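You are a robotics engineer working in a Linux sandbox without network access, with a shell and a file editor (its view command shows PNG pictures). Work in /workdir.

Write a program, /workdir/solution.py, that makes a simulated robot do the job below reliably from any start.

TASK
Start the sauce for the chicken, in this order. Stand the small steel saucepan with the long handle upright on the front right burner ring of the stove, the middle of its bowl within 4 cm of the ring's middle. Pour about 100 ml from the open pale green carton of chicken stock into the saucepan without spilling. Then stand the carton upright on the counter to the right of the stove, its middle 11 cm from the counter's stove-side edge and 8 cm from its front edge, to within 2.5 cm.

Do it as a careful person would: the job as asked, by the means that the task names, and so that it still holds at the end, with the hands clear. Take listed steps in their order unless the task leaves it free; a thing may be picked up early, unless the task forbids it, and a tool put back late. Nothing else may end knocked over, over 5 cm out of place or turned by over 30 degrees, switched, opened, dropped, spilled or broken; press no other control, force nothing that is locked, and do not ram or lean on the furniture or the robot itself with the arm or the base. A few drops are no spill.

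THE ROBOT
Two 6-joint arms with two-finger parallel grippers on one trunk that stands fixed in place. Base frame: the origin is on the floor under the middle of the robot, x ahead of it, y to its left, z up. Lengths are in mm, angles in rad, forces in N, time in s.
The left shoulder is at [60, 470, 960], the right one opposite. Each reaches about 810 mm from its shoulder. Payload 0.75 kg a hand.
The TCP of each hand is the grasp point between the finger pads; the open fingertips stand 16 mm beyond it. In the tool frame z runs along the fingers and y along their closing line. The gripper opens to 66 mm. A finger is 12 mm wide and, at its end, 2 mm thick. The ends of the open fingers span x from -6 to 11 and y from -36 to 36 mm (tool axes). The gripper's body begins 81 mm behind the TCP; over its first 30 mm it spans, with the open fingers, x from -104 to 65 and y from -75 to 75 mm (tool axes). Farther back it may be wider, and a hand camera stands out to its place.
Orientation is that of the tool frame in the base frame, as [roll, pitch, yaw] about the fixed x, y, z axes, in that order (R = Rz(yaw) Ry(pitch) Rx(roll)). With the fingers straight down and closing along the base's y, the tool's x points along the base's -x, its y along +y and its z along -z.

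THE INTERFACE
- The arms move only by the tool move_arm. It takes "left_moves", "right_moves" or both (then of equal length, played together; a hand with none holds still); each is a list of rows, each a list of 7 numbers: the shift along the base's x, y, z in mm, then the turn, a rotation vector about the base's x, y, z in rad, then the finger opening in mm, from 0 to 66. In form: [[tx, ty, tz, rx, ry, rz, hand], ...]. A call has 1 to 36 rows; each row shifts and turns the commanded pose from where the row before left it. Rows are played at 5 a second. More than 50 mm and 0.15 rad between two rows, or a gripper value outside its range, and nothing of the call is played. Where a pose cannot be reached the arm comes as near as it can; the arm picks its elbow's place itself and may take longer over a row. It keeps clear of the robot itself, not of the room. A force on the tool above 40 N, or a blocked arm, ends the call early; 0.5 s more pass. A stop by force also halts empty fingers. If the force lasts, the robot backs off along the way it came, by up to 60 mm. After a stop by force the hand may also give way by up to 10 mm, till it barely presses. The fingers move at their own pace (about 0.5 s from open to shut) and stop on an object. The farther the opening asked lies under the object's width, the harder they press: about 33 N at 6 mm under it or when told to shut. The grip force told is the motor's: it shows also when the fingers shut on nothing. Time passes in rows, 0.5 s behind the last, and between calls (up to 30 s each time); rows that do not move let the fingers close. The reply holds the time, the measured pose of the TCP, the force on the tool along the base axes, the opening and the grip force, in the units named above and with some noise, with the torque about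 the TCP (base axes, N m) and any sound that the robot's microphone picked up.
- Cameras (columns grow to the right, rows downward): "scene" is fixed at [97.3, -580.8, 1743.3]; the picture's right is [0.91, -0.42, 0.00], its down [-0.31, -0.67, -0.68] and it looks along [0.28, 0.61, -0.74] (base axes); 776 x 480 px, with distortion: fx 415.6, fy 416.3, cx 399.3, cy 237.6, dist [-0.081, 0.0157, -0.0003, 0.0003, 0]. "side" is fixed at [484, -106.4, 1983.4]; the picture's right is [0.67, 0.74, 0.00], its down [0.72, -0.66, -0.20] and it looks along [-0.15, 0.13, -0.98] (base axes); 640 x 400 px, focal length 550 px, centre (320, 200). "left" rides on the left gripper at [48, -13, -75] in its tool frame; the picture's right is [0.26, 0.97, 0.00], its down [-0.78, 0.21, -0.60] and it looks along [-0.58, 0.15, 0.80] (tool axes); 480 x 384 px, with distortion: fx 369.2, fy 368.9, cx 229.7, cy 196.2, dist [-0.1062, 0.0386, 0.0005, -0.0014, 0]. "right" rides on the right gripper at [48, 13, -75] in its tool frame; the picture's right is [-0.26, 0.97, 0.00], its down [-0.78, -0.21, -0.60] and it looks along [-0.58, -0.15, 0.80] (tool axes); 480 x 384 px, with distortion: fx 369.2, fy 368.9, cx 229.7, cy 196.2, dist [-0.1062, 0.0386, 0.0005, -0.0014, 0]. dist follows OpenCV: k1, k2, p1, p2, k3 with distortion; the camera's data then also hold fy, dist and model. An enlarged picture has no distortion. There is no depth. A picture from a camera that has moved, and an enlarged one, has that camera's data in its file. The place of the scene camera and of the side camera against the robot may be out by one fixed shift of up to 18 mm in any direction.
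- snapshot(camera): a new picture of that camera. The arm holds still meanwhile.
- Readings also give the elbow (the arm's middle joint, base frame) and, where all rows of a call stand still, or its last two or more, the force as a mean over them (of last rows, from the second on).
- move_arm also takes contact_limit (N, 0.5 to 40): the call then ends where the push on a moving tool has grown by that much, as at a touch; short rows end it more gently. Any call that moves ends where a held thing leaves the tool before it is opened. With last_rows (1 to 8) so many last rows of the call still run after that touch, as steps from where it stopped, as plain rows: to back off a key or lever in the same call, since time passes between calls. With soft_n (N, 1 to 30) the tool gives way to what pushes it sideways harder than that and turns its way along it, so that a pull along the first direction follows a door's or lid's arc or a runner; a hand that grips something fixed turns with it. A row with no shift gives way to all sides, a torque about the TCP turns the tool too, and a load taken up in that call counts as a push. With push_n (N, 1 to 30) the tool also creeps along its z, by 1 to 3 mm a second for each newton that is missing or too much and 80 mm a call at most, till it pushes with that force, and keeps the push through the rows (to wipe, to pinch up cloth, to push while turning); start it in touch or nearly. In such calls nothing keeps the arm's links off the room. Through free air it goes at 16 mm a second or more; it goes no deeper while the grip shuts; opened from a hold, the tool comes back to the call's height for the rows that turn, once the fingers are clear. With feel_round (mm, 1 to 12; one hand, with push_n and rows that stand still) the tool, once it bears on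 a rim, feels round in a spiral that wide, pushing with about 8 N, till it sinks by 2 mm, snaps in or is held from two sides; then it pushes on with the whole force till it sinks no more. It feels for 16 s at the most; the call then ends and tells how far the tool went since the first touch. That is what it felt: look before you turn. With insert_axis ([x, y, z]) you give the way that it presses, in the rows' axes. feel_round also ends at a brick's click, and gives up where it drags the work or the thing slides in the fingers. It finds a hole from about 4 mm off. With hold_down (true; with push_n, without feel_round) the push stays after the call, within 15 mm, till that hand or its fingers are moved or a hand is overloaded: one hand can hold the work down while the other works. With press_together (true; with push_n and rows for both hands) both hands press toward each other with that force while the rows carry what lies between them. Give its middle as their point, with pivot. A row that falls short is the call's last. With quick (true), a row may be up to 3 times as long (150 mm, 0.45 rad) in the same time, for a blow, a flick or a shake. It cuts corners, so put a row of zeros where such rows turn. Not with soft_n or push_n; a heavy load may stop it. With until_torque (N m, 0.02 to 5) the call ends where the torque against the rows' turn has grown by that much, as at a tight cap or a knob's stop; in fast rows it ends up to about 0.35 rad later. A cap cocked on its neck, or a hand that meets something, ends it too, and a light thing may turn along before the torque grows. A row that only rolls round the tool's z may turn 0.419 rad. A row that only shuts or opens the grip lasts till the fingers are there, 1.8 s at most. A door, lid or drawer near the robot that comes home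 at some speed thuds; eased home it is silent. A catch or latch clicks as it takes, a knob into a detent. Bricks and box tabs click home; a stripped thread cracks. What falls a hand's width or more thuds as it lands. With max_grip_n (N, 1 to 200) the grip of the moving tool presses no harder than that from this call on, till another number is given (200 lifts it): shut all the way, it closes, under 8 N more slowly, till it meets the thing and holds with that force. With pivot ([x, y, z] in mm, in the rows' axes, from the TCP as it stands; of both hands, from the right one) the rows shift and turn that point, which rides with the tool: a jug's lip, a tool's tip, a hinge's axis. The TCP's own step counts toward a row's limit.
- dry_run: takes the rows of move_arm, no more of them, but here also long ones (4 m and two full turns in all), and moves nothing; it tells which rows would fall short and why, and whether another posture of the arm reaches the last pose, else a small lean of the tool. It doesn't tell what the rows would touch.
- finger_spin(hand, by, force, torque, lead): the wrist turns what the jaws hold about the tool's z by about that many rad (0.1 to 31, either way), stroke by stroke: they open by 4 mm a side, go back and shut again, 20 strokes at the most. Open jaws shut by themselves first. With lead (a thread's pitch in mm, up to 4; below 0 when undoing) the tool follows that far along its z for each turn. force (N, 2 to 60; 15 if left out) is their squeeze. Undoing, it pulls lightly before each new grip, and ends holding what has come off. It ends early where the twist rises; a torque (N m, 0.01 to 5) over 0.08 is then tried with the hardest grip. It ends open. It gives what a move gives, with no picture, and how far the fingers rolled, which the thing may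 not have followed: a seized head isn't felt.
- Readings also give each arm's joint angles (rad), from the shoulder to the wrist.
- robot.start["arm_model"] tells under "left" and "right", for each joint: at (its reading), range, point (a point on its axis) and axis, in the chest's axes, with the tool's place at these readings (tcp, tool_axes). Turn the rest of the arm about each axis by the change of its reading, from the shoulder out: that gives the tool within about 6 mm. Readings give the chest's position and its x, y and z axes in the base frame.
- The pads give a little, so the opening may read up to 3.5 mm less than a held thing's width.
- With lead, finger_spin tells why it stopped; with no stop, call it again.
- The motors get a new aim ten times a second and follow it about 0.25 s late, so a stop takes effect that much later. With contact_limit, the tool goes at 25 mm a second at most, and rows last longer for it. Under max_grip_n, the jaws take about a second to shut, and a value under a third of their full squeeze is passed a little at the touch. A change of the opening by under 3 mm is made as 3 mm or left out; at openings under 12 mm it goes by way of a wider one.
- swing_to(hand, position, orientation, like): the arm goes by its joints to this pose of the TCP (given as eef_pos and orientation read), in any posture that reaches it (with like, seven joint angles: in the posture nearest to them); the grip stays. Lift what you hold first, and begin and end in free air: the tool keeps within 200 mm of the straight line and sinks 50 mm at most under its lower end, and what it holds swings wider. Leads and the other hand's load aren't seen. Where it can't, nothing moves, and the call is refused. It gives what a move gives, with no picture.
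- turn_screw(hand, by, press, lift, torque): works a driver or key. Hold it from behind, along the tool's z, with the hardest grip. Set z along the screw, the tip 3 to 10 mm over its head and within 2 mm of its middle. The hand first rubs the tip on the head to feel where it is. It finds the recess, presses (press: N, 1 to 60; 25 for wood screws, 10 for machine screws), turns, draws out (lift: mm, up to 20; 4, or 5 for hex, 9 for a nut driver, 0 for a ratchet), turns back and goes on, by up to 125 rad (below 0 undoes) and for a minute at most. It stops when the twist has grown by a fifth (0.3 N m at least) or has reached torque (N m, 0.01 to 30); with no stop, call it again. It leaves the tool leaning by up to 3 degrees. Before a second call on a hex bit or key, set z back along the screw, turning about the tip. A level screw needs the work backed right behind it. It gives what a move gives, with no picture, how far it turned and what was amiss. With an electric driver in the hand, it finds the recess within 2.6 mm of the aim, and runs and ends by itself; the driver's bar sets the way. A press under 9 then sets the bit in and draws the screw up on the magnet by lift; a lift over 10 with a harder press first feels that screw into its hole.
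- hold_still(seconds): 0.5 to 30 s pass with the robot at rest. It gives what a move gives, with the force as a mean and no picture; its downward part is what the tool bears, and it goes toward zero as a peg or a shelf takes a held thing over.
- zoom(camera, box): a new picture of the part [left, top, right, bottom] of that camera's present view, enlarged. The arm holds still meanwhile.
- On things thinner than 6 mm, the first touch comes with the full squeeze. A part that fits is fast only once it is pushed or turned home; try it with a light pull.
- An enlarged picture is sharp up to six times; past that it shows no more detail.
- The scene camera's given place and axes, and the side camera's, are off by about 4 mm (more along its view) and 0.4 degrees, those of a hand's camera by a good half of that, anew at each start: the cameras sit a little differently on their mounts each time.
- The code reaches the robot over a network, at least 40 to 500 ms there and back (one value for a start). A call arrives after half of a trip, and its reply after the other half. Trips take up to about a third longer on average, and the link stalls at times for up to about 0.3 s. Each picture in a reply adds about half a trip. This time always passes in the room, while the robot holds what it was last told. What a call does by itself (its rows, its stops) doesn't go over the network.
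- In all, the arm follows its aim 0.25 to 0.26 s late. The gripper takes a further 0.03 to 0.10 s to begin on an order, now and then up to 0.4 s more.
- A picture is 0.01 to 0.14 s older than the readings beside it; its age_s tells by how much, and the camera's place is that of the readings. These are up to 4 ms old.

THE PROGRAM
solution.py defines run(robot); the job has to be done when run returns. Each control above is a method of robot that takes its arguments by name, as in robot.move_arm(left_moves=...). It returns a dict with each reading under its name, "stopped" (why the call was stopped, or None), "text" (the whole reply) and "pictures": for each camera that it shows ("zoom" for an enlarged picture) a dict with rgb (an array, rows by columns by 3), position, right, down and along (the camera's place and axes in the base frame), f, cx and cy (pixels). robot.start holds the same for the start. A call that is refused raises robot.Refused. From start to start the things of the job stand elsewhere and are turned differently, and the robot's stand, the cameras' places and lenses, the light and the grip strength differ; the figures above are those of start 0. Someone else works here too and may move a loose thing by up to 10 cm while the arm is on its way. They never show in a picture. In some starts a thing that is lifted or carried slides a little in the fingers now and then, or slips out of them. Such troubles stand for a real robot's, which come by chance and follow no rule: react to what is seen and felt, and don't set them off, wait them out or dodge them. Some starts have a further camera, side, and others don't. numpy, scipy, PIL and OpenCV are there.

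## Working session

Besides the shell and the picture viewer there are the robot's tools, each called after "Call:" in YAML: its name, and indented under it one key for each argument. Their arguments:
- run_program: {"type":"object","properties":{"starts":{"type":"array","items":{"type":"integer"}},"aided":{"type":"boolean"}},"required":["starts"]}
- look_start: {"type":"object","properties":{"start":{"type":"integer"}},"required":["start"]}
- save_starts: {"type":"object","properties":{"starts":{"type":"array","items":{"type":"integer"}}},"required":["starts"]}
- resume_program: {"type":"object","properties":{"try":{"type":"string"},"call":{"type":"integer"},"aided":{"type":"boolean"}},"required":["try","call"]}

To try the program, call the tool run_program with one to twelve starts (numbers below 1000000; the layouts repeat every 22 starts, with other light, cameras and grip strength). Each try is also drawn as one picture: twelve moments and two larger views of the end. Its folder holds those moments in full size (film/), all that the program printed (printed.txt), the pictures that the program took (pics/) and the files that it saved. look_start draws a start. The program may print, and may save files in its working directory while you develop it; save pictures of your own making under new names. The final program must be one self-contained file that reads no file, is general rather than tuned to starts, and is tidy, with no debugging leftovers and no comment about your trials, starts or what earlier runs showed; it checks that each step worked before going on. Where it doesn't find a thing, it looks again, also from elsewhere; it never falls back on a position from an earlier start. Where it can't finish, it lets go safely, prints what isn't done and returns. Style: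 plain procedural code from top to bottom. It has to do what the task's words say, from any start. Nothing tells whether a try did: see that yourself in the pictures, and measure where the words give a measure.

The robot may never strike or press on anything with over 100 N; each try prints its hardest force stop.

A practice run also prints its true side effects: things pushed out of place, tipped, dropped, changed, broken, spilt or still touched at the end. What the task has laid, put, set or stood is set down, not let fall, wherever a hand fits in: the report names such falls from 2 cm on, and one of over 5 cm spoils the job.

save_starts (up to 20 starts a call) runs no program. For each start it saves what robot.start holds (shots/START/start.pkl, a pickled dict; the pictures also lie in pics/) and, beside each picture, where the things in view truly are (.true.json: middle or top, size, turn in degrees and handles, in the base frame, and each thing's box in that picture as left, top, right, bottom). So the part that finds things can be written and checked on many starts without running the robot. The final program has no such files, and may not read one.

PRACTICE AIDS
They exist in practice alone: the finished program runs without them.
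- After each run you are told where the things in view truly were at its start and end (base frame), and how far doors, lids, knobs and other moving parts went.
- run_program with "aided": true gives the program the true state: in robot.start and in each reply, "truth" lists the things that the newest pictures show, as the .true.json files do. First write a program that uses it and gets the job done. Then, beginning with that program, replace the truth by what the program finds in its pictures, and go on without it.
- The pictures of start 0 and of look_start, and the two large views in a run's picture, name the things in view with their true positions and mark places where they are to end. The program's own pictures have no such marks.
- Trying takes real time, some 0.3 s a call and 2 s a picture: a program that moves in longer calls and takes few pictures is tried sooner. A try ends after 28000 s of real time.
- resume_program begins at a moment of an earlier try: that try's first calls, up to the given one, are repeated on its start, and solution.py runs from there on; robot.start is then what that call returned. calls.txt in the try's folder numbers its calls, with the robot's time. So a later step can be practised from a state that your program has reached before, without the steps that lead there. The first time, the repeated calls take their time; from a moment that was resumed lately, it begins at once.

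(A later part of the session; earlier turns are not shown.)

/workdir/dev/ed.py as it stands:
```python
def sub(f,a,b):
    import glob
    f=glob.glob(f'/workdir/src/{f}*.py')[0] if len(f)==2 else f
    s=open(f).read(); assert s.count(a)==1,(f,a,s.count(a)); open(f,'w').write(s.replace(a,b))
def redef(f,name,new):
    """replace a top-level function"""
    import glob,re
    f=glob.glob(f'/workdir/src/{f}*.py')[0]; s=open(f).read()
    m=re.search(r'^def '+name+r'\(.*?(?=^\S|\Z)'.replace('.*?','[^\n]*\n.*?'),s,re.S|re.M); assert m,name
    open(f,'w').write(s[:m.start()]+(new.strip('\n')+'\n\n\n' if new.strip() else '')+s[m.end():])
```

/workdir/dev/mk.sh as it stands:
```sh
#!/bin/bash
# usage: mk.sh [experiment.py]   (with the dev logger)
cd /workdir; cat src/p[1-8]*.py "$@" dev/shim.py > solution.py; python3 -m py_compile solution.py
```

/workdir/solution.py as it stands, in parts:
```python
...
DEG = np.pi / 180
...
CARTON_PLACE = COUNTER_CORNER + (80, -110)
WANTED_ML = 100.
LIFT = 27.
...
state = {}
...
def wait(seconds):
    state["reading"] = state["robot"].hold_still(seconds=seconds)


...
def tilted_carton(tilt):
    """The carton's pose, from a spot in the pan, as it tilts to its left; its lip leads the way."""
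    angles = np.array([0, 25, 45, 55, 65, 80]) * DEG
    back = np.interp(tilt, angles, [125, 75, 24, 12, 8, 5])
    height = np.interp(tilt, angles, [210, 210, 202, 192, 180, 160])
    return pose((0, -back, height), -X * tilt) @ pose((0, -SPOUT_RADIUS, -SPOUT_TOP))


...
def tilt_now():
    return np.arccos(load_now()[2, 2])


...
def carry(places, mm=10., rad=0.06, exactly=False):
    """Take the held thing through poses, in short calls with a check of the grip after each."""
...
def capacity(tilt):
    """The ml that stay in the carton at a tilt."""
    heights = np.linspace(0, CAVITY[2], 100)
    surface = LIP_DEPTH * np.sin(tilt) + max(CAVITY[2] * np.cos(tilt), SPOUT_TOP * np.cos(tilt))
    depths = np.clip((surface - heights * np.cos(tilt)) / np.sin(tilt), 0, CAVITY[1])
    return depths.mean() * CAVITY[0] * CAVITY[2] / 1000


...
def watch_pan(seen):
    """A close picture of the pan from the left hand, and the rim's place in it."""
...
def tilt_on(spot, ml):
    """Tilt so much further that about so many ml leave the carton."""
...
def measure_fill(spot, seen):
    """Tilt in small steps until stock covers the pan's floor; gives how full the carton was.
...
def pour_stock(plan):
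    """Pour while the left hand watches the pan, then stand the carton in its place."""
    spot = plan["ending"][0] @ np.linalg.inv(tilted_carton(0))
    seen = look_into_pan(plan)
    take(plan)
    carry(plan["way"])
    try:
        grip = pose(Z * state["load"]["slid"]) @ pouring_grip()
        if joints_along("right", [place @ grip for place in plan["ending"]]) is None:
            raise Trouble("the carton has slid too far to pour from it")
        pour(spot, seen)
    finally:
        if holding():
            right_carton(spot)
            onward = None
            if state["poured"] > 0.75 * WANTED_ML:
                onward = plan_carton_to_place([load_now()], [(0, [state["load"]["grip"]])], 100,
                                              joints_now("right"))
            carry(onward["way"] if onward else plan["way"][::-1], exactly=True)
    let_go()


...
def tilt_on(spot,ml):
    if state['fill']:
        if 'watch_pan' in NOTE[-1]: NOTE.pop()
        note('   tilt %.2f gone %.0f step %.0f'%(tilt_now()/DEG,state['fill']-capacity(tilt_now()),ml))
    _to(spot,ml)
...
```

```bash
cd /workdir; export OMP_NUM_THREADS=1; python3 - <<'E'
exec(open('/workdir/dev/ed.py').read())
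redef('p7','pour','''
def note_poured():
    """Reckon from the tilt what has left the carton; gives the ml that are still missing."""
    gone = state["fill"] - capacity(tilt_now())
    state["poured"] = max(state["poured"], gone)
    return WANTED_ML - gone


def pour(spot, seen):
    """Tilt in ever smaller steps until the wanted amount has left the carton."""
    watch_pan(seen)
    carry([spot @ tilted_carton(tilt * DEG) for tilt in range(0, 45, 4)])
    if state["fill"] is None:
        state["fill"] = measure_fill(spot, seen)
    missing = note_poured()
    while missing > 6:
        watch_pan(seen)
        tilt_on(spot, np.clip(missing / 2, 5, 24))
        wait(3)
        missing = note_poured()
    wait(10)
    note_poured()
''')
sub('p7','> 0.75 * WANTED_ML','> ENOUGH_ML')
sub('p8','> 0.75 * WANTED_ML','> ENOUGH_ML')
sub('p1','WANTED_ML = 100.','WANTED_ML, ENOUGH_ML = 100., 82.')
E
dev/mk.sh; python3 -m pyflakes solution.py 2>&1 | head
```

```text
python3.13: No module named pyflakes
```

Call:
run_program:
  starts: [46,49,55,57,62,63,64,66,67,69,74,76]
  aided: true

```text
start 46: the program ran to its end; ended at 646 s after 528 calls; force stops 1, the hardest at 40 N; side effects: none; picture: runs/019_start46/film.png
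truly, at the start (base frame, mm): small saucepan middle [499.0, 386.0, 962.0], turned 87.0 degrees; front right burner top [510.0, 100.0, 912.0], turned -90.0 degrees; stock carton middle [462.0, -131.0, 1002.0], turned -90.0 degrees; kitchen counter middle [706.0, -1200.0, 949.0], turned -90.0 degrees; chicken breast middle [346.0, -514.0, 935.0]; chicken breast middle [342.0, -383.0, 929.0]; baking sheet middle [419.0, -524.0, 932.0], turned -72.0 degrees; chicken breast middle [455.0, -445.0, 935.0]; grinder head middle [573.0, -427.0, 1051.0], turned to 0.0 degrees (shut 0.0, open 360.0); hot water knob middle [579.0, -348.0, 1173.0], turned to 0.0 degrees (shut 0.0, open 90.0); chicken breast middle [406.0, -657.0, 938.0]; chicken breast middle [501.0, -599.0, 936.0]; pepper grinder middle [573.0, -427.0, 975.0], turned -38.0 degrees; steel milk jug middle [552.0, -266.0, 998.0], turned -85.0 degrees; drip grid middle [567.0, -249.0, 955.0], turned -90.0 degrees; drip tray middle [567.0, -249.0, 934.0], turned -90.0 degrees
truly, at the end (base frame, mm): small saucepan middle [479.0, 178.0, 962.0], turned 113.0 degrees; front right burner top [510.0, 100.0, 912.0], turned -90.0 degrees; stock carton middle [428.0, -216.0, 1002.0], turned 178.0 degrees; kitchen counter middle [706.0, -1200.0, 949.0], turned -90.0 degrees; chicken breast middle [346.0, -514.0, 935.0]; chicken breast middle [342.0, -383.0, 929.0]; baking sheet middle [419.0, -524.0, 932.0], turned -72.0 degrees; chicken breast middle [455.0, -445.0, 935.0]; chicken breast middle [406.0, -657.0, 938.0]; chicken breast middle [501.0, -599.0, 936.0]; grinder head middle [573.0, -427.0, 1051.0], turned to 0.0 degrees (shut 0.0, open 360.0); hot water knob middle [579.0, -348.0, 1173.0], turned to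 0.0 degrees (shut 0.0, open 90.0); pepper grinder middle [573.0, -427.0, 975.0], turned -38.0 degrees
truly, parts that move: grinder head turns from 0 (shut) to 360 (open) degrees: 0 at the start, 0 to 0 on the way, 0 at the end; hot water knob turns from 0 (shut) to 90 (open) degrees: 0 at the start, 0 to 0 on the way, 0 at the end; espresso power button slides from 0 (shut) to 2 (open) mm: -0 at the start, -0 to -0 on the way, -0 at the end; microwave stop button slides from 0 (shut) to 2 (open) mm: -0 at the start, -0 to -0 on the way, -0 at the end; stove light button slides from 0 (shut) to 2 (open) mm: -0 at the start, -0 to -0 on the way, -0 at the end; microwave start button slides from 0 (shut) to 2 (open) mm: -0 at the start, -0 to -0 on the way, -0 at the end; microwave time dial turns from 0 (shut) to 300 (open) degrees: 0 at the start, 0 to 0 on the way, 0 at the end; oven door turns from 0 (shut) to 88 (open) degrees: -0 at the start, -0 to -0 on the way, -0 at the end
Trouble: the pan is not where it was.
Trouble: the carton has slid down to the fingertips.
Trouble: the carton has slid down to the fingertips.
Trouble: the carton has slid down to the fingertips.
Done: about 106 ml are in the pan.

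start 49: the program ran to its end; ended at 801 s after 444 calls; force stops 1, the hardest at 40 N; side effects: none; picture: runs/019_start49/film.png
truly, at the start (base frame, mm): small saucepan middle [482.0, 115.0, 962.0], turned 85.0 degrees; front right burner top [510.0, -100.0, 912.0], turned -90.0 degrees; stock carton middle [462.0, -331.0, 1002.0], turned -90.0 degrees; kitchen counter middle [706.0, -1400.0, 949.0], turned -90.0 degrees; carton cap middle [400.0, -250.0, 918.0], turned -90.0 degrees; egg middle [516.0, 581.0, 938.0], turned -100.0 degrees; espresso power button middle [589.0, -349.0, 1182.0], slid to -0.0 (shut 0.0, open 2.0); coffee button middle [589.0, -349.0, 1132.0], slid to -0.0 (shut 0.0, open 2.0); egg middle [516.0, 636.0, 938.0], turned -102.0 degrees; egg dish middle [550.0, 600.0, 925.0], turned -90.0 degrees; egg middle [589.0, 581.0, 938.0], turned -103.0 degrees; egg middle [589.0, 636.0, 938.0], turned -104.0 degrees; microwave stop button middle [587.0, -213.0, 1464.0], slid to -0.0 (shut 0.0, open 2.0); stove light button middle [587.0, -260.0, 1464.0], slid to -0.0 (shut 0.0, open 2.0); microwave start button middle [587.0, -165.0, 1464.0], slid to -0.0 (shut 0.0, open 2.0); oil bottle stopper middle [575.0, 780.0, 1197.0], turned -50.0 degrees
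truly, at the end (base frame, mm): small saucepan middle [486.0, -21.0, 962.0], turned 110.0 degrees; front right burner top [510.0, -100.0, 912.0], turned -90.0 degrees; stock carton middle [428.0, -420.0, 1002.0], turned 178.0 degrees; kitchen counter middle [706.0, -1400.0, 949.0], turned -90.0 degrees; chicken breast middle [342.0, -583.0, 929.0]; chicken breast middle [346.0, -715.0, 935.0]; carton cap middle [400.0, -250.0, 918.0], turned -90.0 degrees; chicken breast middle [454.0, -645.0, 935.0]; steel milk jug middle [552.0, -466.0, 998.0], turned -85.0 degrees; egg middle [516.0, 581.0, 938.0], turned -100.0 degrees; baking sheet middle [419.0, -724.0, 932.0], turned -73.0 degrees; hot water knob middle [579.0, -548.0, 1173.0], turned to 0.0 degrees (shut 0.0, open 90.0); egg middle [516.0, 636.0, 938.0], turned -102.0 degrees; coffee button middle [589.0, -349.0, 1132.0], slid to -0.0 (shut 0.0, open 2.0); espresso power button middle [589.0, -349.0, 1182.0], slid to -0.0 (shut 0.0, open 2.0); drip grid middle [567.0, -449.0, 955.0], turned -90.0 degrees
truly, parts that move: espresso power button slides from 0 (shut) to 2 (open) mm: -0 at the start, -0 to -0 on the way, -0 at the end; coffee button slides from 0 (shut) to 2 (open) mm: -0 at the start, -0 to -0 on the way, -0 at the end; microwave stop button slides from 0 (shut) to 2 (open) mm: -0 at the start, -0 to -0 on the way, -0 at the end; stove light button slides from 0 (shut) to 2 (open) mm: -0 at the start, -0 to -0 on the way, -0 at the end; microwave start button slides from 0 (shut) to 2 (open) mm: -0 at the start, -0 to -0 on the way, -0 at the end; hot water knob turns from 0 (shut) to 90 (open) degrees: 0 at the start, 0 to 0 on the way, 0 at the end; grinder head turns from 0 (shut) to 360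 (open) degrees: 0 at the start, 0 to 0 on the way, 0 at the end; baking drawer slides from 0 (shut) to 420 (open) mm: 0 at the start, 0 to 0 on the way, 0 at the end
Trouble: the carton has slid down to the fingertips.
Done: about 104 ml are in the pan.

start 55: the program ran to its end; ended at 684 s after 476 calls; force stops 0; side effects: none; picture: runs/019_start55/film.png
truly, at the start (base frame, mm): small saucepan middle [472.0, 323.0, 962.0], turned 90.0 degrees; front right burner top [510.0, 100.0, 912.0], turned -90.0 degrees; stock carton middle [462.0, -131.0, 1002.0], turned -90.0 degrees; kitchen counter middle [706.0, -1200.0, 949.0], turned -90.0 degrees; chicken breast middle [346.0, -514.0, 935.0]; chicken breast middle [342.0, -383.0, 929.0]; baking sheet middle [419.0, -524.0, 932.0], turned -72.0 degrees; chicken breast middle [455.0, -445.0, 935.0]; grinder head middle [573.0, -427.0, 1051.0], turned to 0.0 degrees (shut 0.0, open 360.0); hot water knob middle [579.0, -348.0, 1173.0], turned to 0.0 degrees (shut 0.0, open 90.0); chicken breast middle [406.0, -657.0, 938.0]; chicken breast middle [501.0, -599.0, 936.0]; pepper grinder middle [573.0, -427.0, 975.0], turned -38.0 degrees; steel milk jug middle [552.0, -266.0, 998.0], turned -85.0 degrees; carton cap middle [400.0, -50.0, 918.0], turned -90.0 degrees; drip grid middle [567.0, -249.0, 955.0], turned -90.0 degrees
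truly, at the end (base frame, mm): small saucepan middle [480.0, 173.0, 962.0], turned 112.0 degrees; front right burner top [510.0, 100.0, 912.0], turned -90.0 degrees; stock carton middle [429.0, -215.0, 1002.0], turned -176.0 degrees; kitchen counter middle [706.0, -1200.0, 949.0], turned -90.0 degrees; chicken breast middle [346.0, -514.0, 935.0]; chicken breast middle [342.0, -383.0, 929.0]; baking sheet middle [419.0, -524.0, 932.0], turned -72.0 degrees; chicken breast middle [455.0, -445.0, 935.0]; chicken breast middle [406.0, -657.0, 938.0]; chicken breast middle [501.0, -599.0, 936.0]; grinder head middle [573.0, -427.0, 1051.0], turned to 0.0 degrees (shut 0.0, open 360.0); hot water knob middle [579.0, -348.0, 1173.0], turned to 0.0 degrees (shut 0.0, open 90.0); pepper grinder middle [573.0, -427.0, 975.0], turned -38.0 degrees
truly, parts that move: grinder head turns from 0 (shut) to 360 (open) degrees: 0 at the start, 0 to 0 on the way, 0 at the end; hot water knob turns from 0 (shut) to 90 (open) degrees: 0 at the start, 0 to 0 on the way, 0 at the end; coffee button slides from 0 (shut) to 2 (open) mm: -0 at the start, -0 to -0 on the way, -0 at the end; espresso power button slides from 0 (shut) to 2 (open) mm: -0 at the start, -0 to -0 on the way, -0 at the end; microwave start button slides from 0 (shut) to 2 (open) mm: -0 at the start, -0 to -0 on the way, -0 at the end; microwave stop button slides from 0 (shut) to 2 (open) mm: -0 at the start, -0 to -0 on the way, -0 at the end; stove light button slides from 0 (shut) to 2 (open) mm: -0 at the start, -0 to -0 on the way, -0 at the end; microwave time dial turns from 0 (shut) to 300 (open) degrees: 0 at the start, 0 to 0 on the way, 0 at the end
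Trouble: the pan slipped out of the fingers.
Done: about 101 ml are in the pan.

start 57: the program ran to its end; ended at 537 s after 370 calls; force stops 6, the hardest at 40 N; side effects: none; picture: runs/019_start57/film.png
truly, at the start (base frame, mm): small saucepan middle [523.0, 114.0, 962.0], turned -91.0 degrees; front right burner top [560.0, -50.0, 912.0], turned -90.0 degrees; stock carton middle [512.0, -281.0, 1002.0], turned -90.0 degrees; kitchen counter middle [756.0, -1350.0, 949.0], turned -90.0 degrees; carton cap middle [450.0, -200.0, 918.0], turned -90.0 degrees; egg middle [566.0, 631.0, 938.0], turned -100.0 degrees; egg middle [566.0, 686.0, 938.0], turned -102.0 degrees; egg dish middle [600.0, 650.0, 925.0], turned -90.0 degrees; espresso power button middle [639.0, -299.0, 1182.0], slid to -0.0 (shut 0.0, open 2.0); coffee button middle [639.0, -299.0, 1132.0], slid to -0.0 (shut 0.0, open 2.0); egg middle [639.0, 631.0, 938.0], turned -103.0 degrees
truly, at the end (base frame, mm): small saucepan middle [494.0, -67.0, 962.0], turned -164.0 degrees; front right burner top [560.0, -50.0, 912.0], turned -90.0 degrees; stock carton middle [476.0, -375.0, 1002.0], turned 178.0 degrees; kitchen counter middle [756.0, -1350.0, 949.0], turned -90.0 degrees; chicken breast middle [392.0, -533.0, 929.0]; chicken breast middle [396.0, -665.0, 935.0]; chicken breast middle [504.0, -595.0, 935.0]; baking sheet middle [469.0, -674.0, 932.0], turned -73.0 degrees; carton cap middle [450.0, -200.0, 918.0], turned -90.0 degrees
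truly, parts that move: espresso power button slides from 0 (shut) to 2 (open) mm: -0 at the start, -0 to -0 on the way, -0 at the end; coffee button slides from 0 (shut) to 2 (open) mm: -0 at the start, -0 to -0 on the way, -0 at the end; microwave stop button slides from 0 (shut) to 2 (open) mm: -0 at the start, -0 to -0 on the way, -0 at the end; microwave start button slides from 0 (shut) to 2 (open) mm: -0 at the start, -0 to -0 on the way, -0 at the end; stove light button slides from 0 (shut) to 2 (open) mm: -0 at the start, -0 to -0 on the way, -0 at the end; hot water knob turns from 0 (shut) to 90 (open) degrees: 0 at the start, 0 to 0 on the way, 0 at the end; microwave time dial turns from 0 (shut) to 300 (open) degrees: 0 at the start, 0 to 0 on the way, 0 at the end; oven timer dial turns from 0 (shut) to 300 (open) degrees: 0 at the start, 0 to 0 on the way, 0 at the end
Done: about 98 ml are in the pan.

start 62: the program ran to its end; ended at 494 s after 364 calls; force stops 0; side effects: none; picture: runs/019_start62/film.png
truly, at the start (base frame, mm): small saucepan middle [483.0, 333.0, 962.0], turned 89.0 degrees; front right burner top [560.0, 150.0, 912.0], turned -90.0 degrees; stock carton middle [512.0, -81.0, 1002.0], turned -90.0 degrees; kitchen counter middle [756.0, -1150.0, 949.0], turned -90.0 degrees; chicken breast middle [396.0, -464.0, 935.0]; chicken breast middle [392.0, -333.0, 929.0]; baking sheet middle [469.0, -474.0, 932.0], turned -72.0 degrees; chicken breast middle [456.0, -607.0, 938.0]; chicken breast middle [505.0, -395.0, 935.0]; chicken breast middle [551.0, -549.0, 936.0]; grinder head middle [623.0, -377.0, 1051.0], turned to 0.0 degrees (shut 0.0, open 360.0); carton cap middle [450.0, 0.0, 918.0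], turned -90.0 degrees; hot water knob middle [629.0, -298.0, 1173.0], turned to 0.0 degrees (shut 0.0, open 90.0); pepper grinder middle [623.0, -377.0, 975.0], turned -38.0 degrees; microwave start button middle [637.0, 85.0, 1464.0], slid to -0.0 (shut 0.0, open 2.0); steel milk jug middle [602.0, -216.0, 998.0], turned -85.0 degrees
truly, at the end (base frame, mm): small saucepan middle [522.0, 222.0, 962.0], turned 112.0 degrees; front right burner top [560.0, 150.0, 912.0], turned -90.0 degrees; stock carton middle [474.0, -160.0, 1002.0], turned -177.0 degrees; kitchen counter middle [756.0, -1150.0, 949.0], turned -90.0 degrees; chicken breast middle [396.0, -464.0, 935.0]; chicken breast middle [392.0, -333.0, 929.0]; baking sheet middle [469.0, -474.0, 932.0], turned -72.0 degrees; chicken breast middle [456.0, -607.0, 938.0]; chicken breast middle [505.0, -395.0, 935.0]; chicken breast middle [551.0, -549.0, 936.0]
truly, parts that move: grinder head turns from 0 (shut) to 360 (open) degrees: 0 at the start, 0 to 0 on the way, 0 at the end; hot water knob turns from 0 (shut) to 90 (open) degrees: 0 at the start, 0 to 0 on the way, 0 at the end; microwave start button slides from 0 (shut) to 2 (open) mm: -0 at the start, -0 to -0 on the way, -0 at the end; espresso power button slides from 0 (shut) to 2 (open) mm: -0 at the start, -0 to -0 on the way, -0 at the end; microwave stop button slides from 0 (shut) to 2 (open) mm: -0 at the start, -0 to -0 on the way, -0 at the end; stove light button slides from 0 (shut) to 2 (open) mm: -0 at the start, -0 to -0 on the way, -0 at the end; microwave time dial turns from 0 (shut) to 300 (open) degrees: 0 at the start, 0 to 0 on the way, 0 at the end; oven door turns from 0 (shut) to 88 (open) degrees: -0 at the start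, -0 to -0 on the way, -0 at the end
Done: about 96 ml are in the pan.

start 63: the program ran to its end; ended at 468 s after 354 calls; force stops 0; side effects: none; picture: runs/019_start63/film.png
truly, at the start (base frame, mm): small saucepan middle [527.0, 237.0, 962.0], turned -86.0 degrees; front right burner top [510.0, 100.0, 912.0], turned -90.0 degrees; stock carton middle [462.0, -131.0, 1002.0], turned -90.0 degrees; kitchen counter middle [706.0, -1200.0, 949.0], turned -90.0 degrees; chicken breast middle [346.0, -514.0, 935.0]; chicken breast middle [342.0, -383.0, 929.0]; baking sheet middle [419.0, -524.0, 932.0], turned -72.0 degrees; chicken breast middle [455.0, -445.0, 935.0]; grinder head middle [573.0, -427.0, 1051.0], turned to 0.0 degrees (shut 0.0, open 360.0); hot water knob middle [579.0, -348.0, 1173.0], turned to 0.0 degrees (shut 0.0, open 90.0); chicken breast middle [406.0, -657.0, 938.0]; chicken breast middle [501.0, -599.0, 936.0]; pepper grinder middle [573.0, -427.0, 975.0], turned -38.0 degrees; steel milk jug middle [552.0, -266.0, 998.0], turned -85.0 degrees; carton cap middle [400.0, -50.0, 918.0], turned -90.0 degrees; drip grid middle [567.0, -249.0, 955.0], turned -90.0 degrees
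truly, at the end (base frame, mm): small saucepan middle [438.0, 86.0, 962.0], turned -176.0 degrees; front right burner top [510.0, 100.0, 912.0], turned -90.0 degrees; stock carton middle [429.0, -213.0, 1002.0], turned -180.0 degrees; kitchen counter middle [706.0, -1200.0, 949.0], turned -90.0 degrees; chicken breast middle [346.0, -514.0, 935.0]; chicken breast middle [342.0, -383.0, 929.0]; baking sheet middle [419.0, -524.0, 932.0], turned -72.0 degrees; chicken breast middle [455.0, -445.0, 935.0]; chicken breast middle [406.0, -657.0, 938.0]; chicken breast middle [501.0, -599.0, 936.0]; grinder head middle [573.0, -427.0, 1051.0], turned to 0.0 degrees (shut 0.0, open 360.0); hot water knob middle [579.0, -348.0, 1173.0], turned to 0.0 degrees (shut 0.0, open 90.0); pepper grinder middle [573.0, -427.0, 975.0], turned -38.0 degrees
truly, parts that move: grinder head turns from 0 (shut) to 360 (open) degrees: 0 at the start, 0 to 0 on the way, 0 at the end; hot water knob turns from 0 (shut) to 90 (open) degrees: 0 at the start, 0 to 0 on the way, 0 at the end; microwave start button slides from 0 (shut) to 2 (open) mm: -0 at the start, -0 to -0 on the way, -0 at the end; microwave stop button slides from 0 (shut) to 2 (open) mm: -0 at the start, -0 to -0 on the way, -0 at the end; stove light button slides from 0 (shut) to 2 (open) mm: -0 at the start, -0 to -0 on the way, -0 at the end; microwave time dial turns from 0 (shut) to 300 (open) degrees: 0 at the start, 0 to 0 on the way, 0 at the end; coffee button slides from 0 (shut) to 2 (open) mm: -0 at the start, -0 to -0 on the way, -0 at the end; baking drawer slides from 0 (shut) to 420 (open) mm: 0 at the start, 0 to 0 on the way, 0 at the end
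Done: about 104 ml are in the pan.

start 64: the program ran to its end; ended at 585 s after 383 calls; force stops 0; side effects: none; picture: runs/019_start64/film.png
truly, at the start (base frame, mm): small saucepan middle [417.0, 316.0, 962.0], turned 89.0 degrees; front right burner top [510.0, 100.0, 912.0], turned -90.0 degrees; stock carton middle [462.0, -131.0, 1002.0], turned -90.0 degrees; kitchen counter middle [706.0, -1200.0, 949.0], turned -90.0 degrees; chicken breast middle [346.0, -514.0, 935.0]; chicken breast middle [342.0, -383.0, 929.0]; baking sheet middle [419.0, -524.0, 932.0], turned -72.0 degrees; chicken breast middle [455.0, -445.0, 935.0]; grinder head middle [573.0, -427.0, 1051.0], turned to 0.0 degrees (shut 0.0, open 360.0); chicken breast middle [406.0, -657.0, 938.0]; chicken breast middle [501.0, -599.0, 936.0]; pepper grinder middle [573.0, -427.0, 975.0], turned -38.0 degrees; steel milk jug middle [552.0, -266.0, 998.0], turned -85.0 degrees; drip grid middle [567.0, -249.0, 955.0], turned -90.0 degrees; drip tray middle [567.0, -249.0, 934.0], turned -90.0 degrees; sugar bowl lid middle [686.0, -530.0, 981.0], turned 10.0 degrees
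truly, at the end (base frame, mm): small saucepan middle [488.0, 172.0, 962.0], turned 111.0 degrees; front right burner top [510.0, 100.0, 912.0], turned -90.0 degrees; stock carton middle [431.0, -204.0, 1002.0], turned -178.0 degrees; kitchen counter middle [706.0, -1200.0, 949.0], turned -90.0 degrees; chicken breast middle [346.0, -514.0, 935.0]; chicken breast middle [342.0, -383.0, 929.0]; baking sheet middle [419.0, -524.0, 932.0], turned -72.0 degrees; chicken breast middle [455.0, -445.0, 935.0]; chicken breast middle [406.0, -657.0, 938.0]; chicken breast middle [501.0, -599.0, 936.0]; grinder head middle [573.0, -427.0, 1051.0], turned to 0.0 degrees (shut 0.0, open 360.0); pepper grinder middle [573.0, -427.0, 975.0], turned -38.0 degrees
truly, parts that move: grinder head turns from 0 (shut) to 360 (open) degrees: 0 at the start, 0 to 0 on the way, 0 at the end; coffee button slides from 0 (shut) to 2 (open) mm: -0 at the start, -0 to -0 on the way, -0 at the end; espresso power button slides from 0 (shut) to 2 (open) mm: -0 at the start, -0 to -0 on the way, -0 at the end; microwave stop button slides from 0 (shut) to 2 (open) mm: -0 at the start, -0 to -0 on the way, -0 at the end; microwave start button slides from 0 (shut) to 2 (open) mm: -0 at the start, -0 to -0 on the way, -0 at the end; stove light button slides from 0 (shut) to 2 (open) mm: -0 at the start, -0 to -0 on the way, -0 at the end; microwave time dial turns from 0 (shut) to 300 (open) degrees: 0 at the start, 0 to 0 on the way, 0 at the end; oven door turns from 0 (shut) to 88 (open) degrees: -0 at the start, -0 to -0 on the way, -0 at the end
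Trouble: the pan slipped out of the fingers.
Done: about 108 ml are in the pan.

start 66: the program ran to its end; ended at 554 s after 357 calls; force stops 0; side effects: none; picture: runs/019_start66/film.png
truly, at the start (base frame, mm): small saucepan middle [491.0, 181.0, 962.0], turned -87.0 degrees; front right burner top [510.0, 100.0, 912.0], turned -90.0 degrees; stock carton middle [462.0, -131.0, 1002.0], turned -90.0 degrees; kitchen counter middle [706.0, -1200.0, 949.0], turned -90.0 degrees; chicken breast middle [346.0, -514.0, 935.0]; chicken breast middle [342.0, -383.0, 929.0]; baking sheet middle [419.0, -524.0, 932.0], turned -72.0 degrees; chicken breast middle [455.0, -445.0, 935.0]; grinder head middle [573.0, -427.0, 1051.0], turned to 0.0 degrees (shut 0.0, open 360.0); hot water knob middle [579.0, -348.0, 1173.0], turned to 0.0 degrees (shut 0.0, open 90.0); chicken breast middle [406.0, -657.0, 938.0]; chicken breast middle [501.0, -599.0, 936.0]; pepper grinder middle [573.0, -427.0, 975.0], turned -38.0 degrees; steel milk jug middle [552.0, -266.0, 998.0], turned -85.0 degrees; drip grid middle [567.0, -249.0, 955.0], turned -90.0 degrees; drip tray middle [567.0, -249.0, 934.0], turned -90.0 degrees
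truly, at the end (base frame, mm): small saucepan middle [433.0, 77.0, 962.0], turned -176.0 degrees; front right burner top [510.0, 100.0, 912.0], turned -90.0 degrees; stock carton middle [424.0, -215.0, 1002.0], turned -179.0 degrees; kitchen counter middle [706.0, -1200.0, 949.0], turned -90.0 degrees; chicken breast middle [346.0, -514.0, 935.0]; chicken breast middle [342.0, -383.0, 929.0]; baking sheet middle [419.0, -524.0, 932.0], turned -72.0 degrees; chicken breast middle [455.0, -445.0, 935.0]; chicken breast middle [406.0, -657.0, 938.0]; chicken breast middle [501.0, -599.0, 936.0]; grinder head middle [573.0, -427.0, 1051.0], turned to 0.0 degrees (shut 0.0, open 360.0); hot water knob middle [579.0, -348.0, 1173.0], turned to 0.0 degrees (shut 0.0, open 90.0); pepper grinder middle [573.0, -427.0, 975.0], turned -38.0 degrees
truly, parts that move: grinder head turns from 0 (shut) to 360 (open) degrees: 0 at the start, 0 to 0 on the way, 0 at the end; hot water knob turns from 0 (shut) to 90 (open) degrees: 0 at the start, 0 to 0 on the way, 0 at the end; coffee button slides from 0 (shut) to 2 (open) mm: -0 at the start, -0 to -0 on the way, -0 at the end; espresso power button slides from 0 (shut) to 2 (open) mm: -0 at the start, -0 to -0 on the way, -0 at the end; microwave start button slides from 0 (shut) to 2 (open) mm: -0 at the start, -0 to -0 on the way, -0 at the end; microwave stop button slides from 0 (shut) to 2 (open) mm: -0 at the start, -0 to -0 on the way, -0 at the end; stove light button slides from 0 (shut) to 2 (open) mm: -0 at the start, -0 to -0 on the way, -0 at the end; microwave time dial turns from 0 (shut) to 300 (open) degrees: 0 at the start, 0 to 0 on the way, 0 at the end
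Done: about 106 ml are in the pan.

start 67: the program ran to its end; ended at 555 s after 413 calls; force stops 0; side effects: none; picture: runs/019_start67/film.png
truly, at the start (base frame, mm): small saucepan middle [508.0, 104.0, 962.0], turned -91.0 degrees; front right burner top [610.0, 0.0, 912.0], turned -90.0 degrees; stock carton middle [562.0, -231.0, 1002.0], turned -90.0 degrees; kitchen counter middle [806.0, -1300.0, 949.0], turned -90.0 degrees; chicken breast middle [442.0, -483.0, 929.0]; chicken breast middle [446.0, -614.0, 935.0]; chicken breast middle [555.0, -545.0, 935.0]; baking sheet middle [519.0, -624.0, 932.0], turned -72.0 degrees; grinder head middle [673.0, -527.0, 1051.0], turned to 0.0 degrees (shut 0.0, open 360.0); steel milk jug middle [652.0, -366.0, 998.0], turned -85.0 degrees; chicken breast middle [506.0, -757.0, 938.0]; pepper grinder middle [673.0, -527.0, 975.0], turned -38.0 degrees; egg middle [616.0, 681.0, 938.0], turned -100.0 degrees; chicken breast middle [601.0, -699.0, 936.0]; drip grid middle [667.0, -349.0, 955.0], turned -90.0 degrees; carton cap middle [500.0, -150.0, 918.0], turned -90.0 degrees
truly, at the end (base frame, mm): small saucepan middle [538.0, -32.0, 962.0], turned -175.0 degrees; front right burner top [610.0, 0.0, 912.0], turned -90.0 degrees; stock carton middle [529.0, -311.0, 1002.0], turned 178.0 degrees; kitchen counter middle [806.0, -1300.0, 949.0], turned -90.0 degrees; chicken breast middle [442.0, -483.0, 929.0]; chicken breast middle [446.0, -614.0, 935.0]; baking sheet middle [519.0, -624.0, 932.0], turned -72.0 degrees; chicken breast middle [555.0, -545.0, 935.0]
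truly, parts that move: grinder head turns from 0 (shut) to 360 (open) degrees: 0 at the start, 0 to 0 on the way, 0 at the end; espresso power button slides from 0 (shut) to 2 (open) mm: -0 at the start, -0 to -0 on the way, -0 at the end; microwave stop button slides from 0 (shut) to 2 (open) mm: -0 at the start, -0 to -0 on the way, -0 at the end; microwave start button slides from 0 (shut) to 2 (open) mm: -0 at the start, -0 to -0 on the way, -0 at the end; stove light button slides from 0 (shut) to 2 (open) mm: -0 at the start, -0 to -0 on the way, -0 at the end; microwave time dial turns from 0 (shut) to 300 (open) degrees: 0 at the start, 0 to 0 on the way, 0 at the end; oven door turns from 0 (shut) to 88 (open) degrees: -0 at the start, -0 to -0 on the way, -0 at the end; baking drawer slides from 0 (shut) to 420 (open) mm: 0 at the start, 0 to 0 on the way, 0 at the end
Done: about 98 ml are in the pan.

start 69: the program ran to its end; ended at 495 s after 379 calls; force stops 0; side effects: none; picture: runs/019_start69/film.png
truly, at the start (base frame, mm): small saucepan middle [457.0, 187.0, 962.0], turned 93.0 degrees; front right burner top [510.0, -100.0, 912.0], turned -90.0 degrees; stock carton middle [462.0, -331.0, 1002.0], turned -90.0 degrees; kitchen counter middle [706.0, -1400.0, 949.0], turned -90.0 degrees; carton cap middle [400.0, -250.0, 918.0], turned -90.0 degrees; egg middle [516.0, 581.0, 938.0], turned -100.0 degrees; espresso power button middle [589.0, -349.0, 1182.0], slid to -0.0 (shut 0.0, open 2.0); coffee button middle [589.0, -349.0, 1132.0], slid to -0.0 (shut 0.0, open 2.0); egg middle [516.0, 636.0, 938.0], turned -102.0 degrees; egg dish middle [550.0, 600.0, 925.0], turned -90.0 degrees; egg middle [588.0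, 581.0, 938.0], turned -103.0 degrees; microwave stop button middle [587.0, -213.0, 1464.0], slid to -0.0 (shut 0.0, open 2.0); microwave start button middle [587.0, -165.0, 1464.0], slid to -0.0 (shut 0.0, open 2.0); stove light button middle [587.0, -260.0, 1464.0], slid to -0.0 (shut 0.0, open 2.0); egg middle [589.0, 636.0, 938.0], turned -104.0 degrees; oil bottle stopper middle [575.0, 780.0, 1197.0], turned -50.0 degrees
truly, at the end (base frame, mm): small saucepan middle [489.0, -21.0, 962.0], turned 110.0 degrees; front right burner top [510.0, -100.0, 912.0], turned -90.0 degrees; stock carton middle [427.0, -423.0, 1002.0], turned 180.0 degrees; kitchen counter middle [706.0, -1400.0, 949.0], turned -90.0 degrees; chicken breast middle [342.0, -583.0, 929.0]; chicken breast middle [346.0, -714.0, 935.0]; carton cap middle [400.0, -250.0, 918.0], turned -90.0 degrees; chicken breast middle [455.0, -645.0, 935.0]; steel milk jug middle [552.0, -466.0, 998.0], turned -85.0 degrees; egg middle [516.0, 581.0, 938.0], turned -100.0 degrees; baking sheet middle [419.0, -724.0, 932.0], turned -72.0 degrees; hot water knob middle [579.0, -548.0, 1173.0], turned to 0.0 degrees (shut 0.0, open 90.0); egg middle [516.0, 636.0, 938.0], turned -102.0 degrees; coffee button middle [589.0, -349.0, 1132.0], slid to -0.0 (shut 0.0, open 2.0); espresso power button middle [589.0, -349.0, 1182.0], slid to -0.0 (shut 0.0, open 2.0); grinder head middle [573.0, -627.0, 1051.0], turned to 0.0 degrees (shut 0.0, open 360.0)
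truly, parts that move: espresso power button slides from 0 (shut) to 2 (open) mm: -0 at the start, -0 to -0 on the way, -0 at the end; coffee button slides from 0 (shut) to 2 (open) mm: -0 at the start, -0 to -0 on the way, -0 at the end; microwave stop button slides from 0 (shut) to 2 (open) mm: -0 at the start, -0 to -0 on the way, -0 at the end; microwave start button slides from 0 (shut) to 2 (open) mm: -0 at the start, -0 to -0 on the way, -0 at the end; stove light button slides from 0 (shut) to 2 (open) mm: -0 at the start, -0 to -0 on the way, -0 at the end; microwave time dial turns from 0 (shut) to 300 (open) degrees: 0 at the start, 0 to 0 on the way, 0 at the end; hot water knob turns from 0 (shut) to 90 (open) degrees: 0 at the start, 0 to 0 on the way, 0 at the end; grinder head turns from 0 (shut) to 360 (open) degrees: 0 at the start, 0 to 0 on the way, 0 at the end
Done: about 106 ml are in the pan.

start 74: the program ran to its end; ended at 794 s after 456 calls; force stops 0; side effects: none; picture: runs/019_start74/film.png
truly, at the start (base frame, mm): small saucepan middle [556.0, 348.0, 962.0], turned 95.0 degrees; front right burner top [560.0, 150.0, 912.0], turned -90.0 degrees; stock carton middle [512.0, -81.0, 1002.0], turned -90.0 degrees; kitchen counter middle [756.0, -1150.0, 949.0], turned -90.0 degrees; chicken breast middle [396.0, -464.0, 935.0]; chicken breast middle [392.0, -333.0, 929.0]; baking sheet middle [469.0, -474.0, 932.0], turned -72.0 degrees; chicken breast middle [456.0, -607.0, 938.0]; chicken breast middle [505.0, -395.0, 935.0]; chicken breast middle [551.0, -549.0, 936.0]; grinder head middle [623.0, -377.0, 1051.0], turned to 0.0 degrees (shut 0.0, open 360.0); hot water knob middle [629.0, -298.0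, 1173.0], turned to 0.0 degrees (shut 0.0, open 90.0); pepper grinder middle [623.0, -377.0, 975.0], turned -38.0 degrees; steel milk jug middle [602.0, -216.0, 998.0], turned -85.0 degrees
truly, at the end (base frame, mm): small saucepan middle [526.0, 215.0, 962.0], turned 115.0 degrees; front right burner top [560.0, 150.0, 912.0], turned -90.0 degrees; stock carton middle [473.0, -160.0, 1002.0], turned 178.0 degrees; kitchen counter middle [756.0, -1150.0, 949.0], turned -90.0 degrees; chicken breast middle [396.0, -464.0, 935.0]; chicken breast middle [392.0, -333.0, 929.0]; baking sheet middle [469.0, -474.0, 932.0], turned -72.0 degrees; chicken breast middle [456.0, -607.0, 938.0]; chicken breast middle [505.0, -395.0, 935.0]; chicken breast middle [551.0, -549.0, 936.0]
truly, parts that move: grinder head turns from 0 (shut) to 360 (open) degrees: 0 at the start, 0 to 0 on the way, 0 at the end; hot water knob turns from 0 (shut) to 90 (open) degrees: 0 at the start, 0 to 0 on the way, 0 at the end; coffee button slides from 0 (shut) to 2 (open) mm: -0 at the start, -0 to -0 on the way, -0 at the end; espresso power button slides from 0 (shut) to 2 (open) mm: -0 at the start, -0 to -0 on the way, -0 at the end; microwave stop button slides from 0 (shut) to 2 (open) mm: -0 at the start, -0 to -0 on the way, -0 at the end; microwave start button slides from 0 (shut) to 2 (open) mm: -0 at the start, -0 to -0 on the way, -0 at the end; stove light button slides from 0 (shut) to 2 (open) mm: -0 at the start, -0 to -0 on the way, -0 at the end; oven temperature dial turns from 0 (shut) to 300 (open) degrees: 0 at the start, 0 to 0 on the way, 0 at the end
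Trouble: the pan slipped out of the fingers.
Trouble: the pan slipped out of the fingers.
Done: about 97 ml are in the pan.

start 76: the program ran to its end; ended at 605 s after 384 calls; force stops 0; side effects: none; picture: runs/019_start76/film.png
truly, at the start (base frame, mm): small saucepan middle [440.0, -170.0, 962.0], turned -93.0 degrees; front right burner top [460.0, -350.0, 912.0], turned -90.0 degrees; stock carton middle [412.0, -581.0, 1002.0], turned -90.0 degrees; kitchen counter middle [656.0, -1650.0, 949.0], turned -90.0 degrees; oil bottle stopper middle [525.0, 530.0, 1197.0], turned -50.0 degrees; glass oil bottle middle [525.0, 530.0, 1048.0], turned -50.0 degrees; egg middle [466.0, 386.0, 938.0], turned -102.0 degrees; egg middle [466.0, 331.0, 938.0], turned -100.0 degrees; mill crank middle [583.0, 520.0, 1271.0], turned to -0.0 degrees (shut 0.0, open 360.0); egg dish middle [500.0, 350.0, 925.0], turned -90.0 degrees; egg middle [539.0, 386.0, 938.0], turned -104.0 degrees; wooden pepper mill middle [625.0, 520.0, 1079.0], turned -82.0 degrees; egg middle [538.0, 331.0, 938.0], turned -103.0 degrees; carton cap middle [350.0, -500.0, 918.0], turned -90.0 degrees; microwave start button middle [537.0, -415.0, 1464.0], slid to -0.0 (shut 0.0, open 2.0); microwave stop button middle [537.0, -463.0, 1464.0], slid to -0.0 (shut 0.0, open 2.0)
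truly, at the end (base frame, mm): small saucepan middle [414.0, -292.0, 962.0], turned 133.0 degrees; front right burner top [460.0, -350.0, 912.0], turned -90.0 degrees; stock carton middle [383.0, -665.0, 1002.0], turned -45.0 degrees; kitchen counter middle [656.0, -1650.0, 949.0], turned -90.0 degrees; carton cap middle [350.0, -500.0, 918.0], turned -90.0 degrees; egg middle [466.0, 386.0, 938.0], turned -102.0 degrees; oil bottle stopper middle [525.0, 530.0, 1197.0], turned -50.0 degrees; glass oil bottle middle [525.0, 530.0, 1048.0], turned -50.0 degrees; egg middle [466.0, 331.0, 938.0], turned -100.0 degrees; coffee button middle [539.0, -599.0, 1132.0], slid to -0.0 (shut 0.0, open 2.0); espresso power button middle [539.0, -599.0, 1182.0], slid to -0.0 (shut 0.0, open 2.0); egg dish middle [500.0, 350.0, 925.0], turned -90.0 degrees; egg middle [539.0, 386.0, 938.0], turned -104.0 degrees; chicken breast middle [292.0, -833.0, 929.0]; steel milk jug middle [502.0, -716.0, 998.0], turned -85.0 degrees; egg middle [538.0, 331.0, 938.0], turned -103.0 degrees
truly, parts that move: mill crank turns from 0 (shut) to 360 (open) degrees: -0 at the start, -0 to -0 on the way, -0 at the end; microwave start button slides from 0 (shut) to 2 (open) mm: -0 at the start, -0 to -0 on the way, -0 at the end; microwave stop button slides from 0 (shut) to 2 (open) mm: -0 at the start, -0 to -0 on the way, -0 at the end; espresso power button slides from 0 (shut) to 2 (open) mm: -0 at the start, -0 to -0 on the way, -0 at the end; coffee button slides from 0 (shut) to 2 (open) mm: -0 at the start, -0 to -0 on the way, -0 at the end; stove light button slides from 0 (shut) to 2 (open) mm: -0 at the start, -0 to -0 on the way, -0 at the end; hot water knob turns from 0 (shut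) to 90 (open) degrees: 0 at the start, 0 to 0 on the way, 0 at the end; grinder head turns from 0 (shut) to 360 (open) degrees: 0 at the start, 0 to 0 on the way, 0 at the end
Trouble: the pan is not where it was.
Done: about 100 ml are in the pan.
```

```bash
cd /workdir && ls && ls runs | tail -30 && wc -l src/*.py && cat dev/mk.sh
```

```text
__pycache__
dev
pics
runs
shots
solution.py
src
start0
017_start50
017_start52
017_start54
017_start58
017_start59
017_start64
018_start46
018_start48
018_start49
018_start51
018_start55
018_start56
018_start57
018_start60
018_start61
018_start62
018_start63
018_start65
019_start46
019_start49
019_start55
019_start57
019_start62
019_start63
019_start64
019_start66
019_start67
019_start69
019_start74
019_start76
  262 src/p1_core.py
  104 src/p2_motion.py
  260 src/p3_vision.py
  166 src/p4_plan.py
  135 src/p5_find.py
  166 src/p6_handle.py
  142 src/p7_pour.py
   70 src/p8_main.py
 1305 total
#!/bin/bash
# usage: mk.sh [experiment.py]   (with the dev logger)
cd /workdir; cat src/p[1-8]*.py "$@" dev/shim.py > solution.py; python3 -m py_compile solution.py
```

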